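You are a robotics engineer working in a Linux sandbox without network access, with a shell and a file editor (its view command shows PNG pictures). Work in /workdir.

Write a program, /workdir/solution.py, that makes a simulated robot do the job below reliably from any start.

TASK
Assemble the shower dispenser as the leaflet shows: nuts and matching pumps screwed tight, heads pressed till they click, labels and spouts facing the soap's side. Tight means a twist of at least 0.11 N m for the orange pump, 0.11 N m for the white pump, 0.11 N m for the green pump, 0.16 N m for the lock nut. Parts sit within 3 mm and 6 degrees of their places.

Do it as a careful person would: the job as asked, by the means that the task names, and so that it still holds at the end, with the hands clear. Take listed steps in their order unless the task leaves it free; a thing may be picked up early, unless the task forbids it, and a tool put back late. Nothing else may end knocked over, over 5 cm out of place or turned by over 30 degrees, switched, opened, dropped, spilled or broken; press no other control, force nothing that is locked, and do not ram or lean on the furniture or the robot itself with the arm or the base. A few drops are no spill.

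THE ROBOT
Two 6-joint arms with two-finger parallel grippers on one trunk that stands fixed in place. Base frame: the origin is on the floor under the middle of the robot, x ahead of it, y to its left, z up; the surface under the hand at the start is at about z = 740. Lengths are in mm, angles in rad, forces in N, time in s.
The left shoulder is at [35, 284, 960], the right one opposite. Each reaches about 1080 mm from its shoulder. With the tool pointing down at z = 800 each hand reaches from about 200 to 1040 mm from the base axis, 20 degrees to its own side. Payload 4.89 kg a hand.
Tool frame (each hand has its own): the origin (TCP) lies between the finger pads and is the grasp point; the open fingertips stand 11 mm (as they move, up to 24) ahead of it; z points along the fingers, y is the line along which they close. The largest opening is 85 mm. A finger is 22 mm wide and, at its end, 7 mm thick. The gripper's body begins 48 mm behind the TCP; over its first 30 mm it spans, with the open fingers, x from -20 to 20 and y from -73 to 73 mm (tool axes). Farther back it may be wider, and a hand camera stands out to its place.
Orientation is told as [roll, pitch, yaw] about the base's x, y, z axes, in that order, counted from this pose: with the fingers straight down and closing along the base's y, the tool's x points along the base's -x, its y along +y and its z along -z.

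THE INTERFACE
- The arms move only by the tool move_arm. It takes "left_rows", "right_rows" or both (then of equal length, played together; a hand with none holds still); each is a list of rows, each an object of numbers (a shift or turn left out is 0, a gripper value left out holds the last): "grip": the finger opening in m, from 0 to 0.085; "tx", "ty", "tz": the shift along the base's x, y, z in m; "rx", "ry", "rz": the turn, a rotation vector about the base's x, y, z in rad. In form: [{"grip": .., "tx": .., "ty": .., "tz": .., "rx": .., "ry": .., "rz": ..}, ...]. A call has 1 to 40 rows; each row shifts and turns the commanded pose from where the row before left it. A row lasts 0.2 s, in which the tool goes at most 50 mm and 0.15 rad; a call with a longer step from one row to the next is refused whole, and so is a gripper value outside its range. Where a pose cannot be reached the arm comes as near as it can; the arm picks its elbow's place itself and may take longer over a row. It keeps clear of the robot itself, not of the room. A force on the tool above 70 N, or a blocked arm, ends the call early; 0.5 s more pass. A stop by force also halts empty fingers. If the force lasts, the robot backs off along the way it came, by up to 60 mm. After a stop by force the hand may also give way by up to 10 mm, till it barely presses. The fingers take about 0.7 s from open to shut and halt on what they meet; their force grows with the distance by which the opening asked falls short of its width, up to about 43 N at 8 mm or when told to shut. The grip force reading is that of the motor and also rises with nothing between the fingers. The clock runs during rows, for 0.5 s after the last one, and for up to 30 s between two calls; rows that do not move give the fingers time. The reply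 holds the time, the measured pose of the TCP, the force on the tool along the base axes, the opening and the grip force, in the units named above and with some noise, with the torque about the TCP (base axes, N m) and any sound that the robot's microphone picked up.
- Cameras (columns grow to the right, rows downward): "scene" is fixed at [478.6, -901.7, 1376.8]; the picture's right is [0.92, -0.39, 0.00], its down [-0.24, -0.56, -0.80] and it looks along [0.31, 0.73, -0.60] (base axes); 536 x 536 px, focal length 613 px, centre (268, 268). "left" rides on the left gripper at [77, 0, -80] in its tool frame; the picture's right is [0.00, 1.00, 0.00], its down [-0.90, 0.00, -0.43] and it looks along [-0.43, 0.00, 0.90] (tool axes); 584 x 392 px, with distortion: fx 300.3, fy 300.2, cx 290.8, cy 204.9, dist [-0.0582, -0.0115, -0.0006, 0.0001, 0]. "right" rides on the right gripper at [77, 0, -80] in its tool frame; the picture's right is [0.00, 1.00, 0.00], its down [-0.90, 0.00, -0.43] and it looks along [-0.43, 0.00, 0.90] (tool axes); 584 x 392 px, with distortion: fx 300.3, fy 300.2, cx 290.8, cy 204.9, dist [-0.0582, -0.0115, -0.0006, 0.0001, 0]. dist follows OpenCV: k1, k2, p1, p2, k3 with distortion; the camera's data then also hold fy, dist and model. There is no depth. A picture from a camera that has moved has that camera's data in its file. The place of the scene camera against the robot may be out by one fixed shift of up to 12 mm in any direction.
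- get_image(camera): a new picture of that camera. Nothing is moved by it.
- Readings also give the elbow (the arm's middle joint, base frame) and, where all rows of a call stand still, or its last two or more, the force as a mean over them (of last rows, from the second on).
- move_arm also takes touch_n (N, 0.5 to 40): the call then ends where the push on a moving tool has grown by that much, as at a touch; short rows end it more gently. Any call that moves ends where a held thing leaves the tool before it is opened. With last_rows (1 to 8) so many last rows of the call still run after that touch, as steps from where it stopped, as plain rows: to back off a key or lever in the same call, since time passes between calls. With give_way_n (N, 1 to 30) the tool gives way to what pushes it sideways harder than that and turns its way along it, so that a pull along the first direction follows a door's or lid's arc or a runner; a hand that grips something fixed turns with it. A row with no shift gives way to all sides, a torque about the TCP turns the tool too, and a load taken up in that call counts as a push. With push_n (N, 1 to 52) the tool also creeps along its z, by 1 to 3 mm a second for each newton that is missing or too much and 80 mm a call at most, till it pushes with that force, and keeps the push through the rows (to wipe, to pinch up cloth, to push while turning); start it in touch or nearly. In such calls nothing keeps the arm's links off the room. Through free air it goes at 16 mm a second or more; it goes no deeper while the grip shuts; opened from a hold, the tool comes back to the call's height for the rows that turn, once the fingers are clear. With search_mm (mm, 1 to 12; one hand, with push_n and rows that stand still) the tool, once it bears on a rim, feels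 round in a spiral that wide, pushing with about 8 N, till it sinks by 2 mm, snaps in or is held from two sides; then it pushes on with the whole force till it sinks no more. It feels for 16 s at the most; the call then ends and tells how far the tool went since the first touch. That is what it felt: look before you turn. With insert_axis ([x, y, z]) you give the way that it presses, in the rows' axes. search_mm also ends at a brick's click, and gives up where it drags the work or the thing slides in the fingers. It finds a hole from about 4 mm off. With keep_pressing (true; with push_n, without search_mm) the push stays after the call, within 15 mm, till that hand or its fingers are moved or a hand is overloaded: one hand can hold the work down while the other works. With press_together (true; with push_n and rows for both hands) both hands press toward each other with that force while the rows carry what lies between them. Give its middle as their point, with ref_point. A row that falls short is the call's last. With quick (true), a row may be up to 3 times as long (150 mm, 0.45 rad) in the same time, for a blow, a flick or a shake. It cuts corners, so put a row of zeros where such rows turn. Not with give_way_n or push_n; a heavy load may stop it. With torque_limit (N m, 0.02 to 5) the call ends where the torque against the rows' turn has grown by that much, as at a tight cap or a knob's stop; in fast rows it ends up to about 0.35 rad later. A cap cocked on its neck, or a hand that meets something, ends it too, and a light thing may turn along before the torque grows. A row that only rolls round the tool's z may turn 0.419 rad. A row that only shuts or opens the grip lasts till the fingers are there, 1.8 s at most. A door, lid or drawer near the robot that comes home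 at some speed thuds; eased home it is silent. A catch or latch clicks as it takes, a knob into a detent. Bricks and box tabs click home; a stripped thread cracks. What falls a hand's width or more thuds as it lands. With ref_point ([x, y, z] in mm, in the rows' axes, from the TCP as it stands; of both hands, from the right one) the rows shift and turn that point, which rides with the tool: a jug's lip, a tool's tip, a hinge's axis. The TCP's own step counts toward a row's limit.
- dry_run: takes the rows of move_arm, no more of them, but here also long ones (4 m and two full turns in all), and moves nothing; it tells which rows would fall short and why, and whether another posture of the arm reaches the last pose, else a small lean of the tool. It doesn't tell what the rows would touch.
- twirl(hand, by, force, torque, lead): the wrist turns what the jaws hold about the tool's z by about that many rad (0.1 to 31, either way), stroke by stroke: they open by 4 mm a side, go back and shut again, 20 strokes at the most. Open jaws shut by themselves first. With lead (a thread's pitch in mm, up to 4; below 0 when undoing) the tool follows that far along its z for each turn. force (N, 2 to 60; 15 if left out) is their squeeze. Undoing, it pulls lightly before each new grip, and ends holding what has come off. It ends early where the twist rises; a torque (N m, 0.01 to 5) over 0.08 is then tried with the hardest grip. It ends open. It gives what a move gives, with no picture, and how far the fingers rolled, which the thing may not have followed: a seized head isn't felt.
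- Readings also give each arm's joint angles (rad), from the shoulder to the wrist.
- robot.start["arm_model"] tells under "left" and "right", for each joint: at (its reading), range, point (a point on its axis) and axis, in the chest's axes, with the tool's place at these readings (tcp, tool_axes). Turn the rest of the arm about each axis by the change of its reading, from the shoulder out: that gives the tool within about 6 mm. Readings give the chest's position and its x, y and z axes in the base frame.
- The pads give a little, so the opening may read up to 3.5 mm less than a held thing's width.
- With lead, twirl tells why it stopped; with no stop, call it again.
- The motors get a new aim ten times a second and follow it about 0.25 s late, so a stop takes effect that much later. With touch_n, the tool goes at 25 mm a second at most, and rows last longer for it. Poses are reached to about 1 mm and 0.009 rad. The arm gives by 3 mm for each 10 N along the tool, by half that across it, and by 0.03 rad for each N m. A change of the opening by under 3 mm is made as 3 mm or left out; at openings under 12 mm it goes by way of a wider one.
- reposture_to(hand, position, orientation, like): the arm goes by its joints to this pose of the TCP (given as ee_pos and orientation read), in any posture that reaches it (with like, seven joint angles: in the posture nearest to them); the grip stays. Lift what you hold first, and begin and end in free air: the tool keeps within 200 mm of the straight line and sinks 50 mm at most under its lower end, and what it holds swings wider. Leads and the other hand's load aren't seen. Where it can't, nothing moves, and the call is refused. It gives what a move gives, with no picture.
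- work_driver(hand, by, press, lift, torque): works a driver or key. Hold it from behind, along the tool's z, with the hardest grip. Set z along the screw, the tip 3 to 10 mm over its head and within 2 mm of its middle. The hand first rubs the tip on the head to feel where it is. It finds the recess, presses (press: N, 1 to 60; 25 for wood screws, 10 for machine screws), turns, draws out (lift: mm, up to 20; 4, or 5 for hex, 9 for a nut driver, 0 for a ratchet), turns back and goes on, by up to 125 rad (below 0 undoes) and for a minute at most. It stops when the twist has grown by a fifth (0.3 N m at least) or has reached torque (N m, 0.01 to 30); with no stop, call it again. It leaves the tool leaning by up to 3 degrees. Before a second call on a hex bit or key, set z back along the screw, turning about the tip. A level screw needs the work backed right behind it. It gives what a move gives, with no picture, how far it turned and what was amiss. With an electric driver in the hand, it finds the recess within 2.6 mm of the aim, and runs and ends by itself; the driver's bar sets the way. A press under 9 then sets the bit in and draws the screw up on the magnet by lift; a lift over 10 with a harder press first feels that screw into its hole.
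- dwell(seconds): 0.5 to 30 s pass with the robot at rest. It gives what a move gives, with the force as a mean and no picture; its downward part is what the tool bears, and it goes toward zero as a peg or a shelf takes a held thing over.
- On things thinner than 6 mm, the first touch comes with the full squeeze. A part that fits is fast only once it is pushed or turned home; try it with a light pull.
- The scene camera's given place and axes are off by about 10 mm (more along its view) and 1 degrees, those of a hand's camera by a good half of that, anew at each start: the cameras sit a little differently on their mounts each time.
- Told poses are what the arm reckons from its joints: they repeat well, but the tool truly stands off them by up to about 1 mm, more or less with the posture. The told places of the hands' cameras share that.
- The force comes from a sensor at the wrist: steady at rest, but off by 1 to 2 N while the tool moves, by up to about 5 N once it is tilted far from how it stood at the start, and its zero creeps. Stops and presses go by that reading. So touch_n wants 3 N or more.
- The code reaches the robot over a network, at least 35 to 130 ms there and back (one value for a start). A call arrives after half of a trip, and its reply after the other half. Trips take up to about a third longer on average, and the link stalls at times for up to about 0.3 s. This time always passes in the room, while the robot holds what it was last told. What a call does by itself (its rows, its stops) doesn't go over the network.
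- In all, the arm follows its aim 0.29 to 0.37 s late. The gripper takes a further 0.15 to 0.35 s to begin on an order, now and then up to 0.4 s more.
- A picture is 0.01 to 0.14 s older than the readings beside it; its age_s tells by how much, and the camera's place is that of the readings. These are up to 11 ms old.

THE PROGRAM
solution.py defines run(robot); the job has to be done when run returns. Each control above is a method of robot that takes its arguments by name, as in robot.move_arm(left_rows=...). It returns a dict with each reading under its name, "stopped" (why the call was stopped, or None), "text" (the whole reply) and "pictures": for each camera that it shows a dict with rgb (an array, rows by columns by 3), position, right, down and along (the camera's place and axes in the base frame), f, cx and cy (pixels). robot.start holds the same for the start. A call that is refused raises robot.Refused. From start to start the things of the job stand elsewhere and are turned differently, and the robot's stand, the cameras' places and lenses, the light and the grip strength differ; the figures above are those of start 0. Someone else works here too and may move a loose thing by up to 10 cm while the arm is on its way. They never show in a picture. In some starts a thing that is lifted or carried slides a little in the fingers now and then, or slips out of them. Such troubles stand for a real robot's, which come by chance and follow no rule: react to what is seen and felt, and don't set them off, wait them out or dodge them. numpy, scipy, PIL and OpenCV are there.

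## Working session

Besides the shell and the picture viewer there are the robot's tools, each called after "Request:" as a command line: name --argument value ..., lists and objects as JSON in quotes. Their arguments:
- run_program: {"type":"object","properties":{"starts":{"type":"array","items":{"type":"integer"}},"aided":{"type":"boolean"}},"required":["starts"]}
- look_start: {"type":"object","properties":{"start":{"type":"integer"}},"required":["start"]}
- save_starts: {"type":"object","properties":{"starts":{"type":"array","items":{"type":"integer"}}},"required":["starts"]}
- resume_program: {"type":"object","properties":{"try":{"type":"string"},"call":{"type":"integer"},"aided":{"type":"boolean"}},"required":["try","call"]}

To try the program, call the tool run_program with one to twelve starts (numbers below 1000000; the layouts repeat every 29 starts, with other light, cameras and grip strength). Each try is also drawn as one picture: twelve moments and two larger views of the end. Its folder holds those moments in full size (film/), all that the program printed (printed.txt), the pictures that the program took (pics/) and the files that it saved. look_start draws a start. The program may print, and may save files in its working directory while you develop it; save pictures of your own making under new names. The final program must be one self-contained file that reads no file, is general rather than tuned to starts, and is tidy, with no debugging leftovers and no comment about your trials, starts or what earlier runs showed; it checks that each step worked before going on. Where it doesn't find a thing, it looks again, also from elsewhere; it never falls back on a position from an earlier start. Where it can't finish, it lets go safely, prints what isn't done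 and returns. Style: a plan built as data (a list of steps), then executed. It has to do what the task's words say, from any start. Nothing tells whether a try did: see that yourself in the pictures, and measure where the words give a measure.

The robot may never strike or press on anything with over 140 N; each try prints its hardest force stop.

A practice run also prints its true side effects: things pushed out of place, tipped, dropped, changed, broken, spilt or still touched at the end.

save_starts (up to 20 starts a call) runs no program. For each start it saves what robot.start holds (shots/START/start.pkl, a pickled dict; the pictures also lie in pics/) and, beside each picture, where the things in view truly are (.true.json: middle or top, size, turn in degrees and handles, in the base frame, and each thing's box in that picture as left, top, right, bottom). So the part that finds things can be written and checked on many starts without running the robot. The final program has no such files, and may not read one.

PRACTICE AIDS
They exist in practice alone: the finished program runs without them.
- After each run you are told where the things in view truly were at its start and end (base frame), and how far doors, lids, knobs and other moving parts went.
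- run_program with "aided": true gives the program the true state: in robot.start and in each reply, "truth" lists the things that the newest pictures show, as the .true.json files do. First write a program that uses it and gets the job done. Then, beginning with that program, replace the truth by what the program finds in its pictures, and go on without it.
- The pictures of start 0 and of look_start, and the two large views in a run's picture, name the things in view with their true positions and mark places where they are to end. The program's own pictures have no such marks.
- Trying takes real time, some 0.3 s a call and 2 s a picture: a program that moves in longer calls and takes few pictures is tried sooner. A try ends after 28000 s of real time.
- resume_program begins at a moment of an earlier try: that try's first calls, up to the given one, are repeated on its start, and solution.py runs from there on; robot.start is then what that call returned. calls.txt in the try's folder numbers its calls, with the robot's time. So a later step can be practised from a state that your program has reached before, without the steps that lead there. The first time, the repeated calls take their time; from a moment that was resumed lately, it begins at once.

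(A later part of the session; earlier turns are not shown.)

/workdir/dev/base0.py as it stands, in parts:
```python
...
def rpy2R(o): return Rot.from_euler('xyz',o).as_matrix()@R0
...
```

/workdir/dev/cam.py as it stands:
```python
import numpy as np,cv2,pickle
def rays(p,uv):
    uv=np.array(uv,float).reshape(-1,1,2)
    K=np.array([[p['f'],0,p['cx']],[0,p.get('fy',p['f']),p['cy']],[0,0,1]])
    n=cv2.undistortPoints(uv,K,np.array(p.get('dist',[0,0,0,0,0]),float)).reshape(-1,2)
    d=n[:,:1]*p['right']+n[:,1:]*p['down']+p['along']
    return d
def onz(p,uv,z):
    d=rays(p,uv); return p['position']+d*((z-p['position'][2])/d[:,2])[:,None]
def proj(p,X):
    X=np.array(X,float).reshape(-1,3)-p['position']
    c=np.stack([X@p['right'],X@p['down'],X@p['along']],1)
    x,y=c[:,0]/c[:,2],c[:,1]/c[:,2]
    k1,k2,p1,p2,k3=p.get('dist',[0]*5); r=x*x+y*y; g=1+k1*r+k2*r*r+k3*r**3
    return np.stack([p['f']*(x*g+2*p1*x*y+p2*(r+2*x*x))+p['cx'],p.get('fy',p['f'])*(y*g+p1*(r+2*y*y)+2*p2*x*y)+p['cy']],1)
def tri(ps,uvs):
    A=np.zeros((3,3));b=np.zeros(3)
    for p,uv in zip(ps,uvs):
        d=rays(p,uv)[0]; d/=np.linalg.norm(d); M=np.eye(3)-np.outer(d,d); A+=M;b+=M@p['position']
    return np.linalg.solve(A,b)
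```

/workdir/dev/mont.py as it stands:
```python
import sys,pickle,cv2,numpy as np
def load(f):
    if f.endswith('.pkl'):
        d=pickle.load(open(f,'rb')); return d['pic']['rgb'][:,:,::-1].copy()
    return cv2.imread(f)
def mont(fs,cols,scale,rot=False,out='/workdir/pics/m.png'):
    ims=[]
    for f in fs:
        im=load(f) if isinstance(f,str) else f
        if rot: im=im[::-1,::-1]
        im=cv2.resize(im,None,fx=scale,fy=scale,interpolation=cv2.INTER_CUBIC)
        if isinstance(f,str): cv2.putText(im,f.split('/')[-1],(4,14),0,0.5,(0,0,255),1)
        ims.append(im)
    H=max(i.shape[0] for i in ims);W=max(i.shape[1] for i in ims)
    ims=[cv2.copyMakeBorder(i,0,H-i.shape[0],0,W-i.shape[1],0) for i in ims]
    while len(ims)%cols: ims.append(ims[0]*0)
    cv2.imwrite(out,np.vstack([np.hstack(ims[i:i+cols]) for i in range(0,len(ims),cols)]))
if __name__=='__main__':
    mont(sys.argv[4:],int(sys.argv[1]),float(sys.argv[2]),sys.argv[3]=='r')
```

View /workdir/pics/m.png

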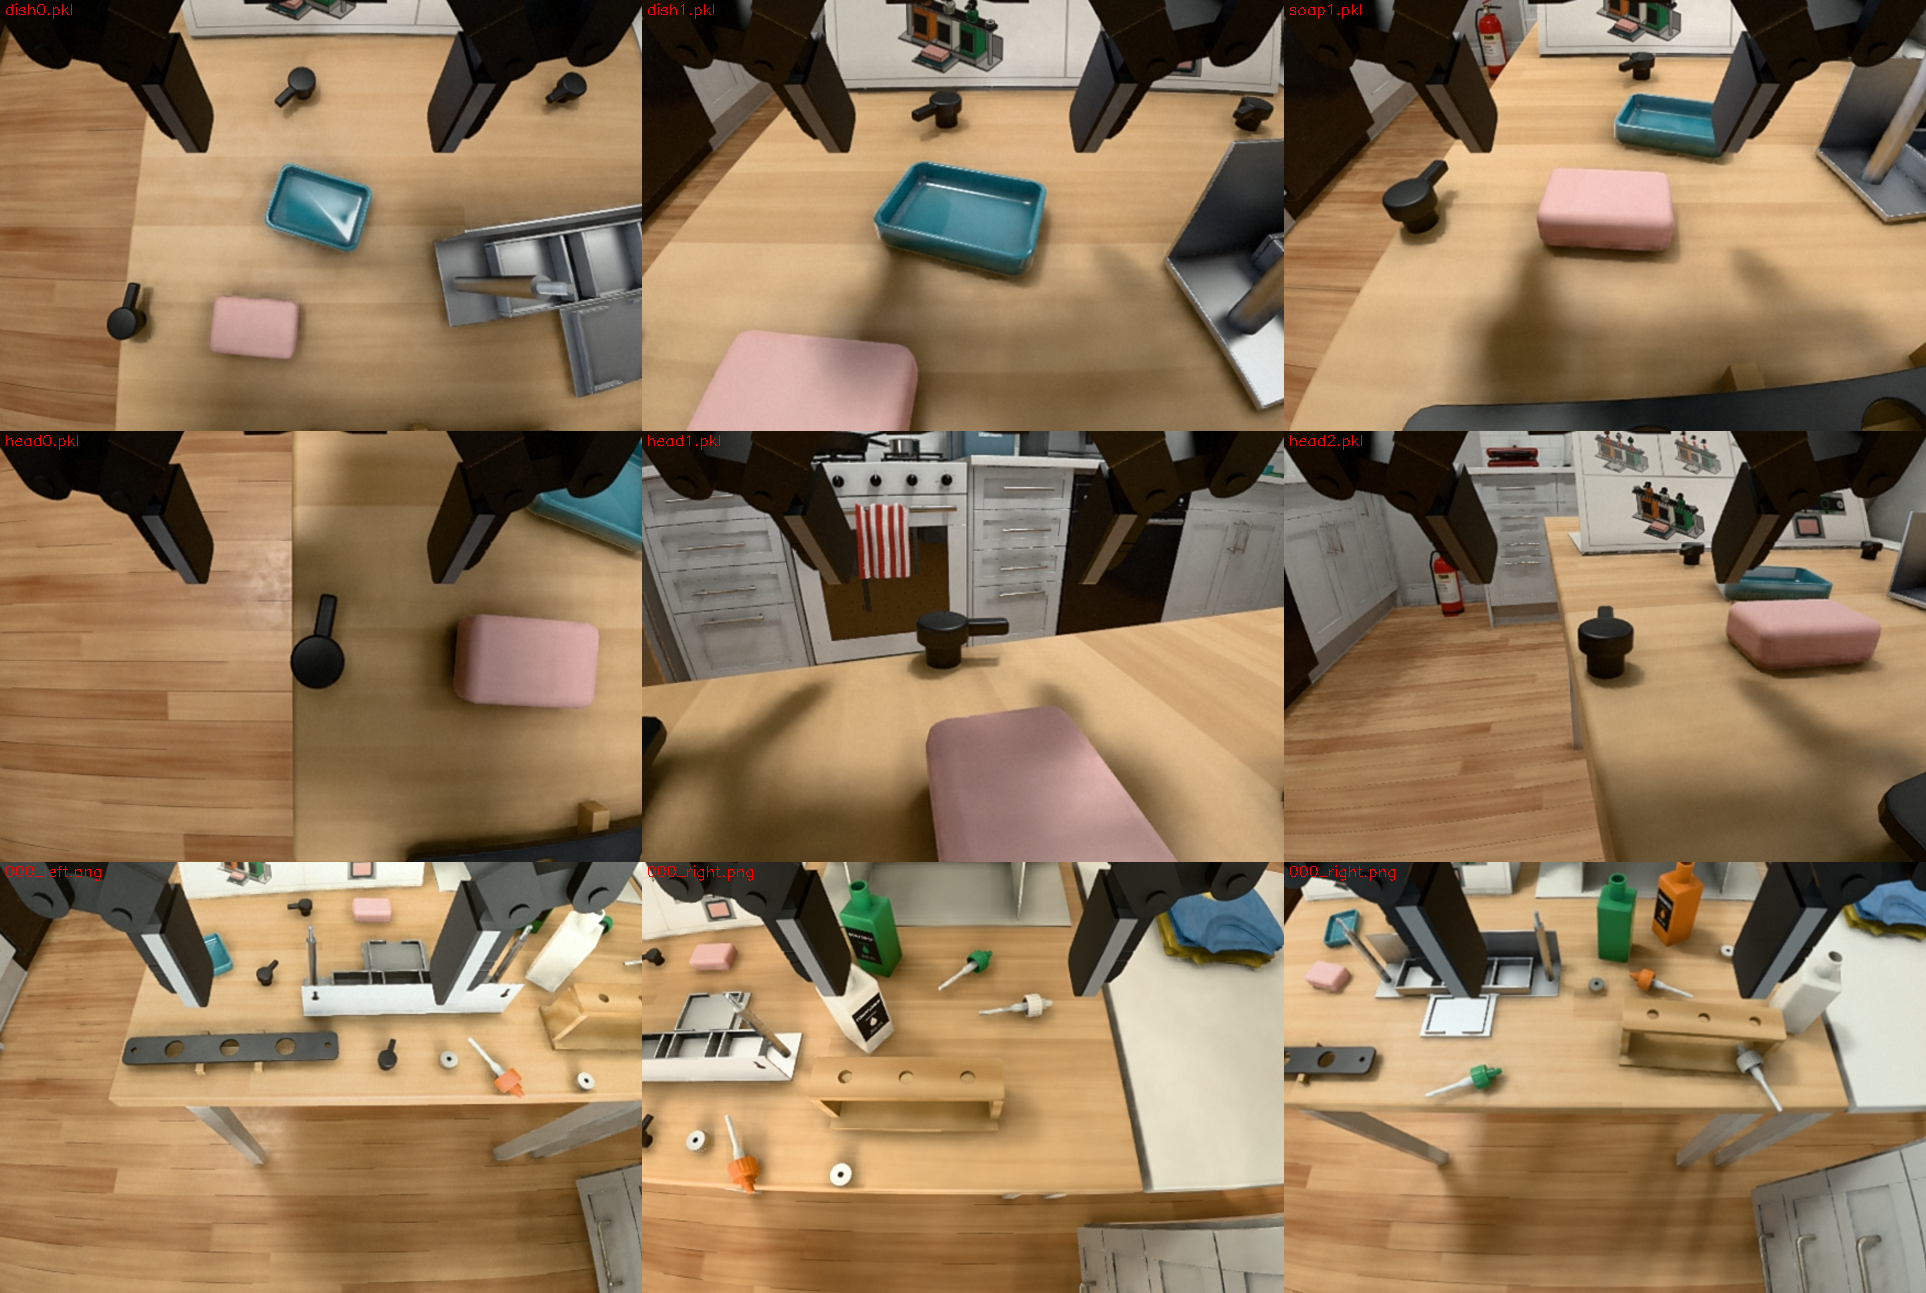

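```bash
cd /workdir; cat > dev/ba0.py <<'E'
import sys,glob,time; sys.path.insert(0,'/workdir/dev')
from cam import *
from base0 import rpy2R,Rot
from scipy.optimize import least_squares
def load(f):
    d=pickle.load(open(f,'rb')); return d['pic'],d['read']
def frame(p): return np.stack([p['right'],p['down'],p['along']],1)
def calib(ps,freef=False,verbose=True):
    sift=cv2.SIFT_create(1500,contrastThreshold=0.02)
    F=[]
    for p in ps:
        g=cv2.cvtColor(p['rgb'],cv2.COLOR_RGB2GRAY)
        m=np.full(g.shape,255,np.uint8)
        cv2.fillPoly(m,[np.array([[180,260],[130,260],[0,335],[0,392],[130,392],[195,315]]),np.array([[390,260],[445,260],[584,335],[584,392],[455,392],[385,315]])],0)
        k,d=sift.detectAndCompute(g,m)
        uv=np.array([q.pt for q in k])-0.25
        K=np.array([[p['f'],0,p['cx']],[0,p['fy'],p['cy']],[0,0,1]])
        n=cv2.undistortPoints(uv.reshape(-1,1,2),K,p['dist']).reshape(-1,2)
        F.append((n,d))
    I=[];J=[];A=[];Bb=[]
    bf=cv2.BFMatcher()
    for i in range(len(ps)):
        for j in range(i):
            m=[a for a,b in bf.knnMatch(F[i][1],F[j][1],k=2) if a.distance<0.75*b.distance]
            for a in m: I.append(i);J.append(j);A.append(F[i][0][a.queryIdx]);Bb.append(F[j][0][a.trainIdx])
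    I,J,A,Bb=map(np.array,(I,J,A,Bb))
    Rs=np.array([frame(p) for p in ps]);Cs=np.array([p['position'] for p in ps])
    def res(x,full=False):
        R=Rs@Rot.from_rotvec(x[3:6]/1000).as_matrix(); C=Cs+Rs@x[:3]
        s=1+x[6]/1000 if freef else 1
        a=np.einsum('nij,nj->ni',R[I],np.c_[A/s,np.ones(len(A))]);b=np.einsum('nij,nj->ni',R[J],np.c_[Bb/s,np.ones(len(A))])
        t=C[J]-C[I]
        na=np.cross(t,b);nb=np.cross(t,a)
        e=np.einsum('ni,ni->n',a,na)
        ga=np.einsum('nij,ni->nj',R[I],na)[:,:2];gb=np.einsum('nij,ni->nj',R[J],nb)[:,:2]
        r=300*e/np.sqrt((ga**2).sum(1)+(gb**2).sum(1))
        if full:
            c=np.cross(a,b); l=np.einsum('ni,ni->n',na,c)/(c**2).sum(1)
            return r,C[I]+a*l[:,None],l
        return np.r_[r,x[:3]/10,x[3:6]/20,x[6]/20]
    x=np.zeros(7)
    for sc in (4,1,0.4): x=least_squares(res,x,loss='cauchy',f_scale=sc).x
    r,X,l=res(x,True); ok=(abs(r)<1)&(l>0)
    if verbose: print(np.round(x,2),len(r),ok.sum(),np.median(abs(r[ok])),'z hist',np.histogram(X[ok,2],np.arange(735,746,1))[0])
    return x
def apply(p,x):
    p=dict(p);R=frame(p);p['position']=p['position']+R@x[:3];R=R@Rot.from_rotvec(x[3:6]/1000).as_matrix()
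    p['right'],p['down'],p['along']=R.T
    return p
if __name__=='__main__':
    D='/workdir/runs/005_start0/'
    rn='rack0 rack1 rack2 rack3 rack4 rack5 pump0 pump1 pump2 nut0 nut1 hold0 hold1 bot0 bot1 bot2'.split()
    ln='bar0 bar1 dish0 dish1 soap0 soap1 head0 head1 head2'.split()
    out={}
    for names,h in((rn,'right'),(ln,'left')):
        ps=[load(D+n+'.pkl')[0] for n in names]
        for n in names[:3]:
            p,r=load(D+n+'.pkl'); R=rpy2R(r[h+'_orientation']); print(R.T@(p['position']-r[h+'_ee_pos']),np.round(R.T@frame(p),4).tolist(),p['age_s'])
        x=calib(ps);calib(ps,True);calib(ps[::2]);calib(ps[1::2])
        for n,p in zip(names,ps): out[n]=apply(p,x)
    pickle.dump(out,open('/workdir/dev/cal005.pkl','wb'))
E
time python3 dev/ba0.py; python3 -c "
import pickle
for s in range(0,29,4):
    d=pickle.load(open(f'shots/{s}/start.pkl','rb'))['pictures']
    for c in ('left','right'): print(s,[d[c][k] for k in ('f','fy','cx','cy','dist')])
"; pip list 2>/dev/null | head -40; which gcc g++
```

```text
[ 7.71037399e+01 -2.03678537e-02 -8.01839316e+01] [[-0.0008, -0.9022, -0.4314], [1.0, -0.0009, 0.0003], [-0.0006, -0.4314, 0.9022]] 0.111
[ 76.86458772  -0.19470135 -80.44785421] [[-0.0003, -0.9019, -0.4317], [1.0, 0.0004, -0.0015], [0.0015, -0.4317, 0.902]] 0.09
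[ 76.6592886   -0.16201208 -80.28752844] [[-0.0004, -0.9026, -0.4306], [1.0, -0.0001, -0.0005], [0.0004, -0.4306, 0.9026]] 0.095
[ 0.15 -1.27 -2.71  4.1  -5.63 -5.53  0.  ] 2453 488 0.25129409327486696 z hist [2 4 0 1 7 7 9 6 3 3]
[ 0.00000000e+00 -0.00000000e+00 -4.17326274e+06 -0.00000000e+00
 -0.00000000e+00  1.00000000e-02  1.40938914e+07] 2453 2453 0.005465422698949224 z hist [4 5 4 4 6 9 7 8 8 5]
[ 1.6  -1.75 -2.6   3.88 -5.47 -6.96  0.  ] 476 102 0.17901170698672586 z hist [0 0 0 1 4 1 3 0 3 0]
[ 0.4  -0.79 -2.28  4.44 -6.33 -5.46  0.  ] 582 120 0.268893587737435 z hist [0 0 1 0 0 1 1 1 0 0]
[ 77.14683479   0.2661196  -79.93713193] [[-0.0024, -0.9017, -0.4324], [1.0, -0.0028, 0.0001], [-0.0013, -0.4324, 0.9017]] 0.103
[ 76.97328955   0.46943194 -79.78660495] [[-0.0016, -0.9024, -0.431], [1.0, -0.0007, -0.0023], [0.0018, -0.431, 0.9023]] 0.098
[ 76.50032391   0.47458415 -79.64304873] [[-0.0011, -0.903, -0.4295], [1.0, -0.0012, -0.0002], [-0.0004, -0.4295, 0.903]] 0.115
[-80.35  43.66 -22.37  11.25  11.84  -2.89   0.  ] 1045 194 0.3026362076956276 z hist [0 0 0 0 0 0 0 0 0 0]
[ 0.00000000e+00 -0.00000000e+00 -1.43155083e+06 -8.00000000e-02
 -1.00000000e-01 -1.00000000e-02  8.83411770e+06] 1045 1045 0.010907991146013022 z hist [0 2 2 4 5 2 3 1 6 5]
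[  -0.52   10.54  -62.03 -175.96   38.37    1.25    0.  ] 277 33 0.32268985201962613 z hist [0 0 0 0 0 0 0 0 0 0]
[-66.18  -0.77  -5.9   10.12  12.15  -2.01   0.  ] 209 96 0.1398355507990839 z hist [0 0 0 2 2 0 1 0 0 0]
0 [300.3, 300.2, 290.8, 204.9, array([-0.0582, -0.0115, -0.0006,  0.0001,  0.    ])]
0 [300.3, 300.2, 290.8, 204.9, array([-0.0582, -0.0115, -0.0006,  0.0001,  0.    ])]
4 [300.3, 300.2, 290.8, 204.9, array([-0.0582, -0.0115, -0.0006,  0.0001,  0.    ])]
4 [300.3, 300.2, 290.8, 204.9, array([-0.0582, -0.0115, -0.0006,  0.0001,  0.    ])]
8 [300.3, 300.2, 290.8, 204.9, array([-0.0582, -0.0115, -0.0006,  0.0001,  0.    ])]
8 [300.3, 300.2, 290.8, 204.9, array([-0.0582, -0.0115, -0.0006,  0.0001,  0.    ])]
12 [300.3, 300.2, 290.8, 204.9, array([-0.0582, -0.0115, -0.0006,  0.0001,  0.    ])]
12 [300.3, 300.2, 290.8, 204.9, array([-0.0582, -0.0115, -0.0006,  0.0001,  0.    ])]
16 [300.3, 300.2, 290.8, 204.9, array([-0.0582, -0.0115, -0.0006,  0.0001,  0.    ])]
16 [300.3, 300.2, 290.8, 204.9, array([-0.0582, -0.0115, -0.0006,  0.0001,  0.    ])]
20 [300.3, 300.2, 290.8, 204.9, array([-0.0582, -0.0115, -0.0006,  0.0001,  0.    ])]
20 [300.3, 300.2, 290.8, 204.9, array([-0.0582, -0.0115, -0.0006,  0.0001,  0.    ])]
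24 [300.3, 300.2, 290.8, 204.9, array([-0.0582, -0.0115, -0.0006,  0.0001,  0.    ])]
24 [300.3, 300.2, 290.8, 204.9, array([-0.0582, -0.0115, -0.0006,  0.0001,  0.    ])]
28 [300.3, 300.2, 290.8, 204.9, array([-0.0582, -0.0115, -0.0006,  0.0001,  0.    ])]
28 [300.3, 300.2, 290.8, 204.9, array([-0.0582, -0.0115, -0.0006,  0.0001,  0.    ])]
real	0m5.301s
user	0m7.459s
sys	0m0.418s
which: no gcc in (/usr/local/sbin:/usr/local/bin:/usr/sbin:/usr/bin:/sbin:/bin)
which: no g++ in (/usr/local/sbin:/usr/local/bin:/usr/sbin:/usr/bin:/sbin:/bin)
```

```bash
cd /workdir; mkdir -p src; cat > src/a_geom.py <<'E'
"""Assembles the shower dispenser of the leaflet with two arms and their hand cameras.

Lengths are in mm, angles in rad, forces in N. A pose is a 4 x 4 matrix in the base frame.
"""
import itertools
from dataclasses import dataclass, field

import cv2
import numpy as np
from scipy import ndimage
from scipy.optimize import least_squares
from scipy.spatial import ConvexHull
from scipy.spatial.transform import Rotation

HANDS = ("left", "right")
TABLE = 740.0
UP = np.array([0.0, 0.0, 1.0])


class Failed(Exception):
    """A step did not work."""


# ---------------------------------------------------------------- poses

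def shift(x=0.0, y=0.0, z=0.0):
    pose = np.eye(4)
    pose[:3, 3] = x, y, z
    return pose


def turn(x=0.0, y=0.0, z=0.0):
    """The pose that turns by the rotation vector (x, y, z)."""
    pose = np.eye(4)
    pose[:3, :3] = cv2.Rodrigues(np.array([x, y, z], float))[0]
    return pose


def inverse(pose):
    result = np.eye(4)
    result[:3, :3] = pose[:3, :3].T
    result[:3, 3] = -pose[:3, :3].T @ pose[:3, 3]
    return result


def carry(pose, points):
    return np.asarray(points, float) @ pose[:3, :3].T + pose[:3, 3]


def rotation_between(start, end):
    return Rotation.from_matrix(end[:3, :3] @ start[:3, :3].T).as_rotvec()


def distance(a, b):
    return float(np.linalg.norm(a[:3, 3] - b[:3, 3]))


def yaw_of(pose):
    return float(np.arctan2(pose[1, 0], pose[0, 0]))


def wrap(angle):
    return (angle + np.pi) % (2 * np.pi) - np.pi


def unit(vectors):
    vectors = np.asarray(vectors, float)
    return vectors / np.maximum(np.linalg.norm(vectors, axis=-1, keepdims=True), 1e-9)


def line(start, end, step=20.0, angle=0.1):
    """Poses along the straight line from start (left out) to end."""
    move, spin = end[:3, 3] - start[:3, 3], rotation_between(start, end)
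    count = max(1, int(np.ceil(max(np.linalg.norm(move) / step, np.linalg.norm(spin) / angle))))
    poses = []
    for share in np.arange(1, count + 1) / count:
        pose = turn(*spin * share) @ start
        pose[:3, 3] = start[:3, 3] + move * share
        poses.append(pose)
    return poses


DOWN = turn(y=np.pi)  # the tool at orientation [0, 0, 0]
E
cat > src/b_kin.py <<'E'


# ---------------------------------------------------------------- the arms' kinematics

class Kinematics:
    """One arm with its elbow up. Its joints: heading, shoulder, elbow, pitch, swing, roll."""

    def __init__(self, model, chest):
        points = np.array(model["point"]) + chest
        lateral = unit(model["axis"][1])
        self.base = points[0]
        self.offset = (points[5] - points[0]) @ lateral
        self.upper_offset = (points[1] - points[0]) @ lateral
        self.fore_offset = (points[3] - points[0]) @ lateral
        self.upper = np.linalg.norm(np.cross(points[3] - points[1], lateral))
        self.fore = np.linalg.norm(np.cross(points[4] - points[3], lateral))
        wrist = np.array(model["axis"][5])
        self.link = abs((points[6] - points[5]) @ wrist)
        self.hand = np.linalg.norm(np.cross(np.array(model["tcp"]) + chest - points[5], wrist))
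        self.roll_limit = model["range"][6][1] - 0.08

    def joints(self, poses):
        """Joint angles for a stack of tool poses, and which poses are well within reach."""
        poses = np.asarray(poses).reshape(-1, 4, 4)
        along = poses[:, :3, 2]
        wrist = poses[:, :3, 3] - self.hand * along - self.base
        radius = np.sqrt(np.maximum(wrist[:, 0] ** 2 + wrist[:, 1] ** 2 - self.offset ** 2, 1.0))
        heading = np.arctan2(wrist[:, 1], wrist[:, 0]) - np.arctan2(self.offset, radius)
        forward, lateral = self._plane(heading)
        link = unit(np.cross(along, lateral))
        pitch = np.arctan2(link[:, 2], (link * forward).sum(1))
        swing = np.arcsin(np.clip((along * lateral).sum(1), -1, 1))
        out, up = radius - self.link * np.cos(pitch), wrist[:, 2] - self.link * np.sin(pitch)
        cosine = (out ** 2 + up ** 2 - self.upper ** 2 - self.fore ** 2) / (2 * self.upper * self.fore)
        elbow = np.arccos(np.clip(cosine, -1, 1))
        shoulder = np.arctan2(out, up) - np.arctan2(self.fore * np.sin(elbow),
                                                    self.upper + self.fore * np.cos(elbow))
        roll = np.arctan2((poses[:, :3, 1] * link).sum(1), -(poses[:, :3, 0] * link).sum(1))
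        fine = ((elbow > 0.22) & (elbow < 2.65) & (abs(swing) < 1.15) & (abs(roll) < self.roll_limit)
                & (pitch > -1.0) & (pitch < 1.5))
        return np.stack([heading, shoulder, elbow, pitch, swing, roll], 1), fine

    def poses(self, joints):
        return self._chain(joints)[0]

    def bulk(self, joints):
        """Spheres that cover the arm from shoulder to flange: centres per posture, and radii."""
        _, ends = self._chain(joints)
        centres, radii = [], []
        for start, end, radius, count in ends:
            for share in np.linspace(0, 1, count):
                centres.append(start + (end - start) * share)
                radii.append(radius)
        return np.stack(centres, 1), np.array(radii)

    @staticmethod
    def _plane(heading):
        cos, sin, zero = np.cos(heading), np.sin(heading), np.zeros_like(heading)
        return np.stack([cos, sin, zero], 1), np.stack([-sin, cos, zero], 1)

    def _chain(self, joints):
        heading, shoulder, elbow, pitch, swing, roll = np.asarray(joints).reshape(-1, 6).T
        forward, lateral = self._plane(heading)

        def sloped(angle):
            return forward * np.sin(angle)[:, None] + UP * np.cos(angle)[:, None]

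        knee = self.base + self.upper * sloped(shoulder)
        tip = knee + self.fore * sloped(shoulder + elbow)
        link = sloped(np.pi / 2 - pitch)
        wrist = tip + self.offset * lateral + self.link * link
        along = np.cross(lateral, link) * np.cos(swing)[:, None] + lateral * np.sin(swing)[:, None]
        side = np.cross(link, along)
        poses = np.tile(np.eye(4), (len(heading), 1, 1))
        poses[:, :3, 1] = side * np.cos(roll)[:, None] + link * np.sin(roll)[:, None]
        poses[:, :3, 2] = along
        poses[:, :3, 0] = np.cross(poses[:, :3, 1], along)
        poses[:, :3, 3] = wrist + self.hand * along
        inward = np.sign(self.offset) * lateral
        upper, fore, outer = (lateral * o for o in (self.upper_offset, self.fore_offset, self.offset))
        return poses, [(self.base + upper, knee + upper, 62, 7), (knee + fore, tip + fore, 48, 8),
                       (tip + fore - 25 * inward, tip + outer, 46, 4),
                       (tip + outer - 25 * link, wrist, 46, 4), (wrist - 25 * along, wrist + 100 * along, 45, 5)]
E
cat > dev/tkin.py <<'E'
import pickle
exec(open('/workdir/src/a_geom.py').read()+open('/workdir/src/b_kin.py').read())
d=pickle.load(open('/workdir/shots/0/start.pkl','rb'))
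K={h:Kinematics(d['arm_model'][h],np.array(d['chest position'])) for h in HANDS}
print(vars(K['left']),vars(K['right']))
for n,h in [('rack5','right'),('pump1','right'),('bot2','right'),('head1','left'),('dish0','left')]:
    r=pickle.load(open(f'/workdir/runs/005_start0/{n}.pkl','rb'))['read']
    P=np.eye(4);P[:3,:3]=Rotation.from_euler('xyz',r[h+'_orientation']).as_matrix()@DOWN[:3,:3];P[:3,3]=r[h+'_ee_pos']
    q,ok=K[h].joints(P); print(np.round(q,3),ok,r[h+'_joint angles'],abs(K[h].poses(q)[0]-P).max())
E
python3 dev/tkin.py
```

```text
{'base': array([ 59.9, 420.1, 959.8]), 'offset': np.float64(-133.96054150150968), 'upper_offset': np.float64(-138.02002730692413), 'fore_offset': np.float64(-7.021557601441866), 'upper': np.float64(425.0432224313451), 'fore': np.float64(391.99894132409054), 'link': np.float64(99.91748999999993), 'hand': np.float64(242.0625318818775), 'roll_limit': 2.97433} {'base': array([  59.9, -419.9,  959.8]), 'offset': np.float64(134.01936863822382), 'upper_offset': np.float64(138.02626067546413), 'fore_offset': np.float64(6.968956606890552), 'upper': np.float64(424.99208586781646), 'fore': np.float64(391.9506835861481), 'link': np.float64(100.04368999999997), 'hand': np.float64(242.00902368435376), 'roll_limit': 2.97433}
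[[ 0.085  0.551  1.4    0.093  0.178 -1.106]] [ True] [0.086, 0.552, 0.0, 1.4, 2.046, 1.391, -1.105] 2.2737367544323206e-13
[[ 0.349  0.632  1.712  0.102 -0.171  1.04 ]] [ True] [0.349, 0.632, 0.0, 1.712, 2.445, 1.742, 1.04] 1.1368683772161603e-13
[[ 0.013  0.577  1.407  0.104 -0.28   1.193]] [ True] [0.014, 0.578, 0.0, 1.408, 2.089, 1.85, 1.194] 2.2737367544323206e-13
[[-0.254  0.876  1.395  0.017  0.7   -1.545]] [ True] [0.253, 0.876, 0.0, 1.395, 2.288, 2.271, 1.546] 2.2737367544323206e-13
[[-0.177  1.311  0.038 -0.221 -0.043 -0.169]] [False] [0.176, 1.311, 0.0, 0.04, 1.129, 1.527, 0.169] 2.842170943040401e-14
```

```bash
cd /workdir; cat > dev/gather.py <<'E'

import pickle, time
class H0:
    def __init__(s,robot,name,st):
        s.r=robot;s.n=name;s.st=st
        s.kin=Kinematics(robot.start['arm_model'][name],np.array(robot.start['chest position']))
    def pose(s):
        r=s.st['last'];P=np.eye(4);P[:3,:3]=Rotation.from_euler('xyz',r[s.n+'_orientation']).as_matrix()@DOWN[:3,:3];P[:3,3]=r[s.n+'_ee_pos'];return P
    def call(s,name,**k):
        r=getattr(s.r,name)(**k); s.st['last']=r
        if r['stopped']: print('STOP',r['stopped'])
        return r
    def follow(s,poses,grip=None,**k):
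        P=s.pose();rows=[]
        for Q in poses:
            row=dict(zip(['tx','ty','tz','rx','ry','rz'],map(float,np.r_[(Q-P)[:3,3]/1000,rotation_between(P,Q)])))
            if grip is not None: row['grip']=grip/1000
            rows.append(row);P=Q
        for i in range(0,len(rows),40):
            r=s.call('move_arm',**{s.n+'_rows':rows[i:i+40]},**k)
            if r['stopped']: break
        return r
    def sweep(s,Q,**k):
        q,ok=s.kin.joints([s.pose(),Q])
        assert ok[1],Q
        n=1
        while True:
            ps=s.kin.poses(np.linspace(q[0],q[1],n+1))
            if all(distance(a,b)<42 and np.linalg.norm(rotation_between(a,b))<0.14 for a,b in zip(ps,ps[1:])): break
            n+=1
        return s.follow(list(ps[1:])+[Q]*2,**k)
    def snap(s,name,store):
        r=s.call('get_image',camera=s.n)
        store.append(dict(name=name,hand=s.n,pic=r['pictures'][s.n],truth=r.get('truth'),read={k:v for k,v in r.items() if k not in('pictures','truth','text')}))
def tool(x,y,z,yaw=0,pitch=0): return shift(x,y,z)@turn(z=yaw)@turn(y=pitch)@DOWN
def run(robot):
    st={'last':robot.start};store=[]
    hs={h:H0(robot,h,st) for h in HANDS}
    things={}
    for h,sg in(('right',-1),('left',1)):
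        H=hs[h];O=hs['left' if h=='right' else 'right']
        O.sweep(tool(430,-sg*560,1120))
        ys=(-560,-360,-160) if h=='right' else (330,150,-30)
        V=[(720,ys[0],1040,0,0.0),(720,ys[1],1040,-0.8,0),(720,ys[1],1040,0,0),(720,ys[1],1040,0.8,0),(720,ys[2],1040,0,0),(780,ys[1],1010,sg*-1.7,0.0),(620,ys[1],1000,0,-0.35),(740,ys[1],1060,0,0.3)]
        for i,v in enumerate(V):
            Q=tool(*v);H.sweep(Q)
            if i<2:
                a=H.pose();H.call('dwell',seconds=1);b=H.pose();print(np.round((a-Q)[:3,3],2),np.round((b-Q)[:3,3],2),np.round(rotation_between(Q,a),4),np.round(rotation_between(Q,b),4))
            H.snap('survey',store)
            for t in store[-1]['truth']: things[(t['name'],tuple(t['centre']))]=t
    for h,sg in(('left',1),('right',-1)):
        H=hs[h];O=hs['left' if h=='right' else 'right']
        O.sweep(tool(430,-sg*560,1120))
        for t in sorted(things.values(),key=lambda t:t['centre'][1]):
            x,y,z=t['centre']
            if t['name'] in('bar rest','leaflet') or x>1040 or y<-700: continue
            if (y>0)!=(h=='left') and t['name']!='shower rack': continue
            zz=950 if z>770 else 905
            for pitch in (0,-0.15,-0.3,-0.45):
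                Q=tool(x+(zz-z)*np.tan(pitch)-25,y,zz,0,pitch)
                if H.kin.joints(Q)[1][0]: break
            else: continue
            H.sweep(Q);H.snap(t['name'],store)
    pickle.dump(dict(store=store,things=list(things.values()),model=robot.start['arm_model']),open('data.pkl','wb'))
E
cat src/a_geom.py src/b_kin.py dev/gather.py > solution.py
```

```text
(no output)
```

Request:
run_program --starts '[29,30,31]' --aided true

```text
start 29: the program crashed; ended at 8 s after 4 calls; force stops 0; side effects: none; picture: runs/006_start29/film.png
truly, at the start (base frame, mm): shower rack middle [781.0, -106.0, 803.0], turned -82.0 degrees; shampoo bottle middle [740.0, -596.0, 803.0], turned 176.0 degrees; conditioner bottle middle [840.0, -535.0, 803.0], turned 175.0 degrees; body wash bottle middle [792.0, -391.0, 803.0], turned -164.0 degrees; lock bar middle [662.0, 96.0, 754.0], turned -87.0 degrees; teal soap dish middle [856.0, 133.0, 748.0], turned -107.0 degrees; pink soap middle [766.0, 179.0, 751.0], turned -94.0 degrees; orange pump middle [790.0, -467.0, 754.0], turned 179.0 degrees; pump head middle [776.0, 275.0, 750.0], turned 79.0 degrees; white pump middle [889.0, -371.0, 754.0], turned -144.0 degrees; pump head middle [957.0, 153.0, 750.0], turned -133.0 degrees; green pump middle [639.0, -104.0, 754.0], turned 138.0 degrees; pump head middle [960.0, -84.0, 750.0], turned -150.0 degrees; lock nut middle [641.0, -274.0, 747.0], turned 53.0 degrees; lock nut middle [608.0, 12.0, 747.0], turned 89.0 degrees; pump holder middle [710.0, -404.0, 777.0], turned -90.0 degrees
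truly, at the end (base frame, mm): shower rack middle [781.0, -106.0, 803.0], turned -82.0 degrees; shampoo bottle middle [740.0, -596.0, 803.0], turned 176.0 degrees; conditioner bottle middle [840.0, -535.0, 803.0], turned 175.0 degrees; body wash bottle middle [792.0, -391.0, 803.0], turned -164.0 degrees; lock bar middle [662.0, 96.0, 754.0], turned -87.0 degrees; teal soap dish middle [856.0, 133.0, 748.0], turned -107.0 degrees; pink soap middle [766.0, 179.0, 751.0], turned -94.0 degrees; orange pump middle [790.0, -467.0, 754.0], turned 179.0 degrees; pump head middle [776.0, 275.0, 750.0], turned 79.0 degrees; white pump middle [889.0, -371.0, 754.0], turned -144.0 degrees; pump head middle [957.0, 153.0, 750.0], turned -133.0 degrees; green pump middle [639.0, -104.0, 754.0], turned 138.0 degrees; pump head middle [960.0, -84.0, 750.0], turned -150.0 degrees; lock nut middle [641.0, -274.0, 747.0], turned 53.0 degrees; lock nut middle [608.0, 12.0, 747.0], turned 89.0 degrees; pump holder middle [710.0, -404.0, 777.0], turned -90.0 degrees
[ 0.  -0.5 -0.3] [ 0.  -0.3 -0.2] [-0.002  0.     0.   ] [-0.002  0.     0.   ]
Traceback (most recent call last):
  File "solution.py", line 212, in run
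    Q=tool(*v);H.sweep(Q)
               ~~~~~~~^^^
  File "solution.py", line 190, in sweep
    q,ok=s.kin.joints([s.pose(),Q])
                       ~~~~~~^^
  File "solution.py", line 174, in pose
    r=s.st['last'];P=np.eye(4);P[:3,:3]=Rotation.from_euler('xyz',r[s.n+'_orientation']).as_matrix()@DOWN[:3,:3];P[:3,3]=r[s.n+'_ee_pos'];return P
                                                                  ~^^^^^^^^^^^^^^^^^^^^
KeyError: 'right_orientation'

start 30: the program crashed; ended at 8 s after 4 calls; force stops 0; side effects: none; picture: runs/006_start30/film.png
truly, at the start (base frame, mm): shower rack middle [763.0, -115.0, 803.0], turned -90.0 degrees; shampoo bottle middle [862.0, -357.0, 803.0], turned 35.0 degrees; conditioner bottle middle [919.0, -225.0, 803.0], turned -27.0 degrees; body wash bottle middle [761.0, -556.0, 803.0], turned 69.0 degrees; lock bar middle [645.0, 75.0, 754.0], turned -93.0 degrees; teal soap dish middle [805.0, 235.0, 748.0], turned -142.0 degrees; pink soap middle [904.0, -115.0, 751.0], turned 70.0 degrees; orange pump middle [750.0, -426.0, 754.0], turned 178.0 degrees; pump head middle [724.0, 139.0, 750.0], turned 21.0 degrees; white pump middle [672.0, -142.0, 754.0], turned 23.0 degrees; pump head middle [887.0, -5.0, 750.0], turned 147.0 degrees; green pump middle [882.0, -529.0, 754.0], turned 38.0 degrees; pump head middle [900.0, 161.0, 750.0], turned -63.0 degrees; lock nut middle [835.0, 103.0, 747.0], turned -55.0 degrees; lock nut middle [628.0, -103.0, 747.0], turned 31.0 degrees; pump holder middle [707.0, -410.0, 777.0], turned -125.0 degrees
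truly, at the end (base frame, mm): shower rack middle [763.0, -115.0, 803.0], turned -90.0 degrees; shampoo bottle middle [862.0, -357.0, 803.0], turned 35.0 degrees; conditioner bottle middle [919.0, -225.0, 803.0], turned -27.0 degrees; body wash bottle middle [761.0, -556.0, 803.0], turned 69.0 degrees; lock bar middle [645.0, 75.0, 754.0], turned -93.0 degrees; teal soap dish middle [805.0, 235.0, 748.0], turned -142.0 degrees; pink soap middle [904.0, -115.0, 751.0], turned 70.0 degrees; orange pump middle [750.0, -426.0, 754.0], turned 178.0 degrees; pump head middle [724.0, 139.0, 750.0], turned 21.0 degrees; white pump middle [672.0, -142.0, 754.0], turned 23.0 degrees; pump head middle [887.0, -5.0, 750.0], turned 147.0 degrees; green pump middle [882.0, -529.0, 754.0], turned 38.0 degrees; pump head middle [900.0, 161.0, 750.0], turned -63.0 degrees; lock nut middle [835.0, 103.0, 747.0], turned -55.0 degrees; lock nut middle [628.0, -103.0, 747.0], turned 31.0 degrees; pump holder middle [707.0, -410.0, 777.0], turned -125.0 degrees
[ 0.1  0.1 -0.1] [ 0.1  0.3 -0.1] [-0.001  0.002  0.   ] [-0.001  0.002  0.   ]
Traceback (most recent call last):
  File "solution.py", line 212, in run
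    Q=tool(*v);H.sweep(Q)
               ~~~~~~~^^^
  File "solution.py", line 190, in sweep
    q,ok=s.kin.joints([s.pose(),Q])
                       ~~~~~~^^
  File "solution.py", line 174, in pose
    r=s.st['last'];P=np.eye(4);P[:3,:3]=Rotation.from_euler('xyz',r[s.n+'_orientation']).as_matrix()@DOWN[:3,:3];P[:3,3]=r[s.n+'_ee_pos'];return P
                                                                  ~^^^^^^^^^^^^^^^^^^^^
KeyError: 'right_orientation'

start 31: the program crashed; ended at 8 s after 4 calls; force stops 0; side effects: none; picture: runs/006_start31/film.png
truly, at the start (base frame, mm): shower rack middle [763.0, -65.0, 803.0], turned -90.0 degrees; shampoo bottle middle [903.0, -489.0, 803.0], turned 83.0 degrees; conditioner bottle middle [709.0, -489.0, 803.0], turned 142.0 degrees; body wash bottle middle [880.0, -396.0, 803.0], turned -101.0 degrees; lock bar middle [642.0, 122.0, 754.0], turned -92.0 degrees; teal soap dish middle [846.0, 222.0, 748.0], turned -173.0 degrees; pink soap middle [905.0, -26.0, 751.0], turned -133.0 degrees; orange pump middle [815.0, -340.0, 754.0], turned -44.0 degrees; pump head middle [900.0, 51.0, 750.0], turned -6.0 degrees; white pump middle [932.0, -223.0, 754.0], turned 55.0 degrees; pump head middle [828.0, 148.0, 750.0], turned 127.0 degrees; green pump middle [853.0, -136.0, 754.0], turned 177.0 degrees; pump head middle [719.0, 213.0, 750.0], turned 6.0 degrees; lock nut middle [662.0, -203.0, 747.0], turned -168.0 degrees; lock nut middle [886.0, -164.0, 747.0], turned 2.0 degrees; bar rest middle [642.0, 122.0, 746.0], turned -92.0 degrees
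truly, at the end (base frame, mm): shower rack middle [763.0, -65.0, 803.0], turned -90.0 degrees; shampoo bottle middle [903.0, -489.0, 803.0], turned 83.0 degrees; conditioner bottle middle [709.0, -489.0, 803.0], turned 142.0 degrees; body wash bottle middle [880.0, -396.0, 803.0], turned -101.0 degrees; lock bar middle [642.0, 122.0, 754.0], turned -92.0 degrees; teal soap dish middle [846.0, 222.0, 748.0], turned -173.0 degrees; pink soap middle [905.0, -26.0, 751.0], turned -133.0 degrees; orange pump middle [815.0, -340.0, 754.0], turned -44.0 degrees; pump head middle [900.0, 51.0, 750.0], turned -6.0 degrees; white pump middle [932.0, -223.0, 754.0], turned 55.0 degrees; pump head middle [828.0, 148.0, 750.0], turned 127.0 degrees; green pump middle [853.0, -136.0, 754.0], turned 177.0 degrees; pump head middle [719.0, 213.0, 750.0], turned 6.0 degrees; lock nut middle [662.0, -203.0, 747.0], turned -168.0 degrees; lock nut middle [886.0, -164.0, 747.0], turned 2.0 degrees; pump holder middle [695.0, -345.0, 777.0], turned -90.0 degrees
[ 0.2 -0.3  0.3] [ 0.1 -0.2  0.3] [0. 0. 0.] [0. 0. 0.]
Traceback (most recent call last):
  File "solution.py", line 212, in run
    Q=tool(*v);H.sweep(Q)
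               ~~~~~~~^^^
  File "solution.py", line 190, in sweep
    q,ok=s.kin.joints([s.pose(),Q])
                       ~~~~~~^^
  File "solution.py", line 174, in pose
    r=s.st['last'];P=np.eye(4);P[:3,:3]=Rotation.from_euler('xyz',r[s.n+'_orientation']).as_matrix()@DOWN[:3,:3];P[:3,3]=r[s.n+'_ee_pos'];return P
                                                                  ~^^^^^^^^^^^^^^^^^^^^
KeyError: 'right_orientation'
```

```bash
ls /workdir/runs
```

```text
002_start1
004_start0
005_start0
006_start29
006_start30
006_start31
```

```bash
cd /workdir; sed -i "s/s.st\['last'\]=r$/s.st['last'].update(r)/; s/st={'last':robot.start}/st={'last':dict(robot.start)}/; s/for k,v in r.items() if k not in('pictures','truth','text')/for k,v in s.st['last'].items() if k not in('pictures','truth','text','arm_model')/; s/if r\['stopped'\]: print/if r.get('stopped'): print/" dev/gather.py
python3 - <<'E'
s=open('/workdir/dev/gather.py').read()
s=s.replace("if i<2:","if i<0:")
open('/workdir/dev/gather.py','w').write(s)
E
cat src/a_geom.py src/b_kin.py dev/gather.py > solution.py
```

```text
(no output)
```

Request:
run_program --starts '[29,30,31,36]' --aided true

```text
start 29: the program ran to its end; ended at 97 s after 70 calls; force stops 0; side effects: none; picture: runs/007_start29/film.png
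truly, at the start (base frame, mm): shower rack middle [781.0, -106.0, 803.0], turned -82.0 degrees; shampoo bottle middle [740.0, -596.0, 803.0], turned 176.0 degrees; conditioner bottle middle [840.0, -535.0, 803.0], turned 175.0 degrees; body wash bottle middle [792.0, -391.0, 803.0], turned -164.0 degrees; lock bar middle [662.0, 96.0, 754.0], turned -87.0 degrees; teal soap dish middle [856.0, 133.0, 748.0], turned -107.0 degrees; pink soap middle [766.0, 179.0, 751.0], turned -94.0 degrees; orange pump middle [790.0, -467.0, 754.0], turned 179.0 degrees; pump head middle [776.0, 275.0, 750.0], turned 79.0 degrees; white pump middle [889.0, -371.0, 754.0], turned -144.0 degrees; pump head middle [957.0, 153.0, 750.0], turned -133.0 degrees; green pump middle [639.0, -104.0, 754.0], turned 138.0 degrees; pump head middle [960.0, -84.0, 750.0], turned -150.0 degrees; lock nut middle [641.0, -274.0, 747.0], turned 53.0 degrees; lock nut middle [608.0, 12.0, 747.0], turned 89.0 degrees; pump holder middle [710.0, -404.0, 777.0], turned -90.0 degrees
truly, at the end (base frame, mm): shower rack middle [781.0, -106.0, 803.0], turned -82.0 degrees; shampoo bottle middle [740.0, -596.0, 803.0], turned 176.0 degrees; conditioner bottle middle [840.0, -535.0, 803.0], turned 175.0 degrees; body wash bottle middle [792.0, -391.0, 803.0], turned -164.0 degrees; lock bar middle [662.0, 96.0, 754.0], turned -87.0 degrees; teal soap dish middle [856.0, 133.0, 748.0], turned -107.0 degrees; pink soap middle [766.0, 179.0, 751.0], turned -94.0 degrees; orange pump middle [790.0, -467.0, 754.0], turned 179.0 degrees; pump head middle [776.0, 275.0, 750.0], turned 79.0 degrees; white pump middle [889.0, -371.0, 754.0], turned -144.0 degrees; pump head middle [957.0, 153.0, 750.0],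 turned -133.0 degrees; green pump middle [639.0, -104.0, 754.0], turned 138.0 degrees; pump head middle [960.0, -84.0, 750.0], turned -150.0 degrees; lock nut middle [641.0, -274.0, 747.0], turned 53.0 degrees; lock nut middle [608.0, 12.0, 747.0], turned 89.0 degrees; leaflet middle [1119.0, 45.0, 873.0], turned -90.0 degrees

start 30: the program ran to its end; ended at 103 s after 70 calls; force stops 0; side effects: none; picture: runs/007_start30/film.png
truly, at the start (base frame, mm): shower rack middle [763.0, -115.0, 803.0], turned -90.0 degrees; shampoo bottle middle [862.0, -357.0, 803.0], turned 35.0 degrees; conditioner bottle middle [919.0, -225.0, 803.0], turned -27.0 degrees; body wash bottle middle [761.0, -556.0, 803.0], turned 69.0 degrees; lock bar middle [645.0, 75.0, 754.0], turned -93.0 degrees; teal soap dish middle [805.0, 235.0, 748.0], turned -142.0 degrees; pink soap middle [904.0, -115.0, 751.0], turned 70.0 degrees; orange pump middle [750.0, -426.0, 754.0], turned 178.0 degrees; pump head middle [724.0, 139.0, 750.0], turned 21.0 degrees; white pump middle [672.0, -142.0, 754.0], turned 23.0 degrees; pump head middle [887.0, -5.0, 750.0], turned 147.0 degrees; green pump middle [882.0, -529.0, 754.0], turned 38.0 degrees; pump head middle [900.0, 161.0, 750.0], turned -63.0 degrees; lock nut middle [835.0, 103.0, 747.0], turned -55.0 degrees; lock nut middle [628.0, -103.0, 747.0], turned 31.0 degrees; pump holder middle [707.0, -410.0, 777.0], turned -125.0 degrees
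truly, at the end (base frame, mm): shower rack middle [763.0, -115.0, 803.0], turned -90.0 degrees; shampoo bottle middle [862.0, -357.0, 803.0], turned 35.0 degrees; conditioner bottle middle [919.0, -225.0, 803.0], turned -27.0 degrees; body wash bottle middle [761.0, -556.0, 803.0], turned 69.0 degrees; lock bar middle [645.0, 75.0, 754.0], turned -93.0 degrees; teal soap dish middle [805.0, 235.0, 748.0], turned -142.0 degrees; pink soap middle [904.0, -115.0, 751.0], turned 70.0 degrees; orange pump middle [750.0, -426.0, 754.0], turned 178.0 degrees; pump head middle [724.0, 139.0, 750.0], turned 21.0 degrees; white pump middle [672.0, -142.0, 754.0], turned 23.0 degrees; pump head middle [887.0, -5.0, 750.0], turned 147.0 degrees; pump head middle [900.0, 161.0, 750.0], turned -63.0 degrees; lock nut middle [835.0, 103.0, 747.0], turned -55.0 degrees; lock nut middle [628.0, -103.0, 747.0], turned 31.0 degrees; leaflet middle [1073.0, 61.0, 873.0], turned -90.0 degrees; bar rest middle [645.0, 75.0, 746.0], turned -93.0 degrees

start 31: the program ran to its end; ended at 98 s after 70 calls; force stops 0; side effects: none; picture: runs/007_start31/film.png
truly, at the start (base frame, mm): shower rack middle [763.0, -65.0, 803.0], turned -90.0 degrees; shampoo bottle middle [903.0, -489.0, 803.0], turned 83.0 degrees; conditioner bottle middle [709.0, -489.0, 803.0], turned 142.0 degrees; body wash bottle middle [880.0, -396.0, 803.0], turned -101.0 degrees; lock bar middle [642.0, 122.0, 754.0], turned -92.0 degrees; teal soap dish middle [846.0, 222.0, 748.0], turned -173.0 degrees; pink soap middle [905.0, -26.0, 751.0], turned -133.0 degrees; orange pump middle [815.0, -340.0, 754.0], turned -44.0 degrees; pump head middle [900.0, 51.0, 750.0], turned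 -6.0 degrees; white pump middle [932.0, -223.0, 754.0], turned 55.0 degrees; pump head middle [828.0, 148.0, 750.0], turned 127.0 degrees; green pump middle [853.0, -136.0, 754.0], turned 177.0 degrees; pump head middle [719.0, 213.0, 750.0], turned 6.0 degrees; lock nut middle [662.0, -203.0, 747.0], turned -168.0 degrees; lock nut middle [886.0, -164.0, 747.0], turned 2.0 degrees; bar rest middle [642.0, 122.0, 746.0], turned -92.0 degrees
truly, at the end (base frame, mm): shower rack middle [763.0, -65.0, 803.0], turned -90.0 degrees; conditioner bottle middle [709.0, -489.0, 803.0], turned 142.0 degrees; lock bar middle [642.0, 122.0, 754.0], turned -92.0 degrees; teal soap dish middle [846.0, 222.0, 748.0], turned -173.0 degrees; pink soap middle [905.0, -26.0, 751.0], turned -133.0 degrees; orange pump middle [815.0, -340.0, 754.0], turned -44.0 degrees; pump head middle [900.0, 51.0, 750.0], turned -6.0 degrees; white pump middle [932.0, -223.0, 754.0], turned 55.0 degrees; pump head middle [828.0, 148.0, 750.0], turned 127.0 degrees; green pump middle [853.0, -136.0, 754.0], turned 177.0 degrees; pump head middle [719.0, 213.0, 750.0], turned 6.0 degrees; lock nut middle [662.0, -203.0, 747.0], turned -168.0 degrees; lock nut middle [886.0, -164.0, 747.0], turned 2.0 degrees; leaflet middle [1087.0, 98.0, 873.0], turned -96.0 degrees; bar rest middle [642.0, 122.0, 746.0], turned -92.0 degrees; pump holder middle [695.0, -345.0, 777.0], turned -90.0 degrees

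start 36: the program ran to its end; ended at 99 s after 70 calls; force stops 0; side effects: none; picture: runs/007_start36/film.png
truly, at the start (base frame, mm): shower rack middle [871.0, -113.0, 803.0], turned -91.0 degrees; shampoo bottle middle [1024.0, -241.0, 803.0], turned -26.0 degrees; conditioner bottle middle [834.0, -552.0, 803.0], turned -52.0 degrees; body wash bottle middle [880.0, -367.0, 803.0], turned 67.0 degrees; lock bar middle [753.0, 114.0, 754.0], turned -90.0 degrees; teal soap dish middle [889.0, 142.0, 748.0], turned 22.0 degrees; pink soap middle [1003.0, -78.0, 751.0], turned -141.0 degrees; orange pump middle [713.0, -461.0, 754.0], turned -127.0 degrees; pump head middle [985.0, 22.0, 750.0], turned 4.0 degrees; white pump middle [751.0, -200.0, 754.0], turned 180.0 degrees; pump head middle [889.0, 220.0, 750.0], turned 9.0 degrees; green pump middle [975.0, -545.0, 754.0], turned -85.0 degrees; pump head middle [750.0, -72.0, 750.0], turned 68.0 degrees; lock nut middle [759.0, -133.0, 747.0], turned 171.0 degrees; lock nut middle [710.0, -297.0, 747.0], turned 87.0 degrees; bar rest middle [753.0, 114.0, 746.0], turned -90.0 degrees
truly, at the end (base frame, mm): shower rack middle [871.0, -113.0, 803.0], turned -91.0 degrees; shampoo bottle middle [1024.0, -241.0, 803.0], turned -26.0 degrees; conditioner bottle middle [834.0, -552.0, 803.0], turned -52.0 degrees; body wash bottle middle [880.0, -367.0, 803.0], turned 67.0 degrees; lock bar middle [753.0, 114.0, 754.0], turned -90.0 degrees; teal soap dish middle [889.0, 142.0, 748.0], turned 22.0 degrees; pink soap middle [1003.0, -78.0, 751.0], turned -141.0 degrees; orange pump middle [713.0, -461.0, 754.0], turned -127.0 degrees; pump head middle [985.0, 22.0, 750.0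], turned 4.0 degrees; white pump middle [751.0, -200.0, 754.0], turned 180.0 degrees; pump head middle [889.0, 220.0, 750.0], turned 9.0 degrees; green pump middle [975.0, -545.0, 754.0], turned -85.0 degrees; pump head middle [750.0, -72.0, 750.0], turned 68.0 degrees; lock nut middle [759.0, -133.0, 747.0], turned 171.0 degrees; lock nut middle [710.0, -297.0, 747.0], turned 87.0 degrees; bar rest middle [753.0, 114.0, 746.0], turned -90.0 degrees
```

```bash
ls /workdir/runs
```

```text
002_start1
004_start0
005_start0
006_start29
006_start30
006_start31
007_start29
007_start30
007_start31
007_start36
```

```bash
cd /workdir; python3 - <<'E'
import sys,pickle; sys.path.insert(0,'dev')
from mont import *
d=pickle.load(open('runs/007_start30/data.pkl','rb'))
mont([s['pic']['rgb'][:,:,::-1] for s in d['store'][:16]],4,0.8,True)
E
```

```text
(no output)
```

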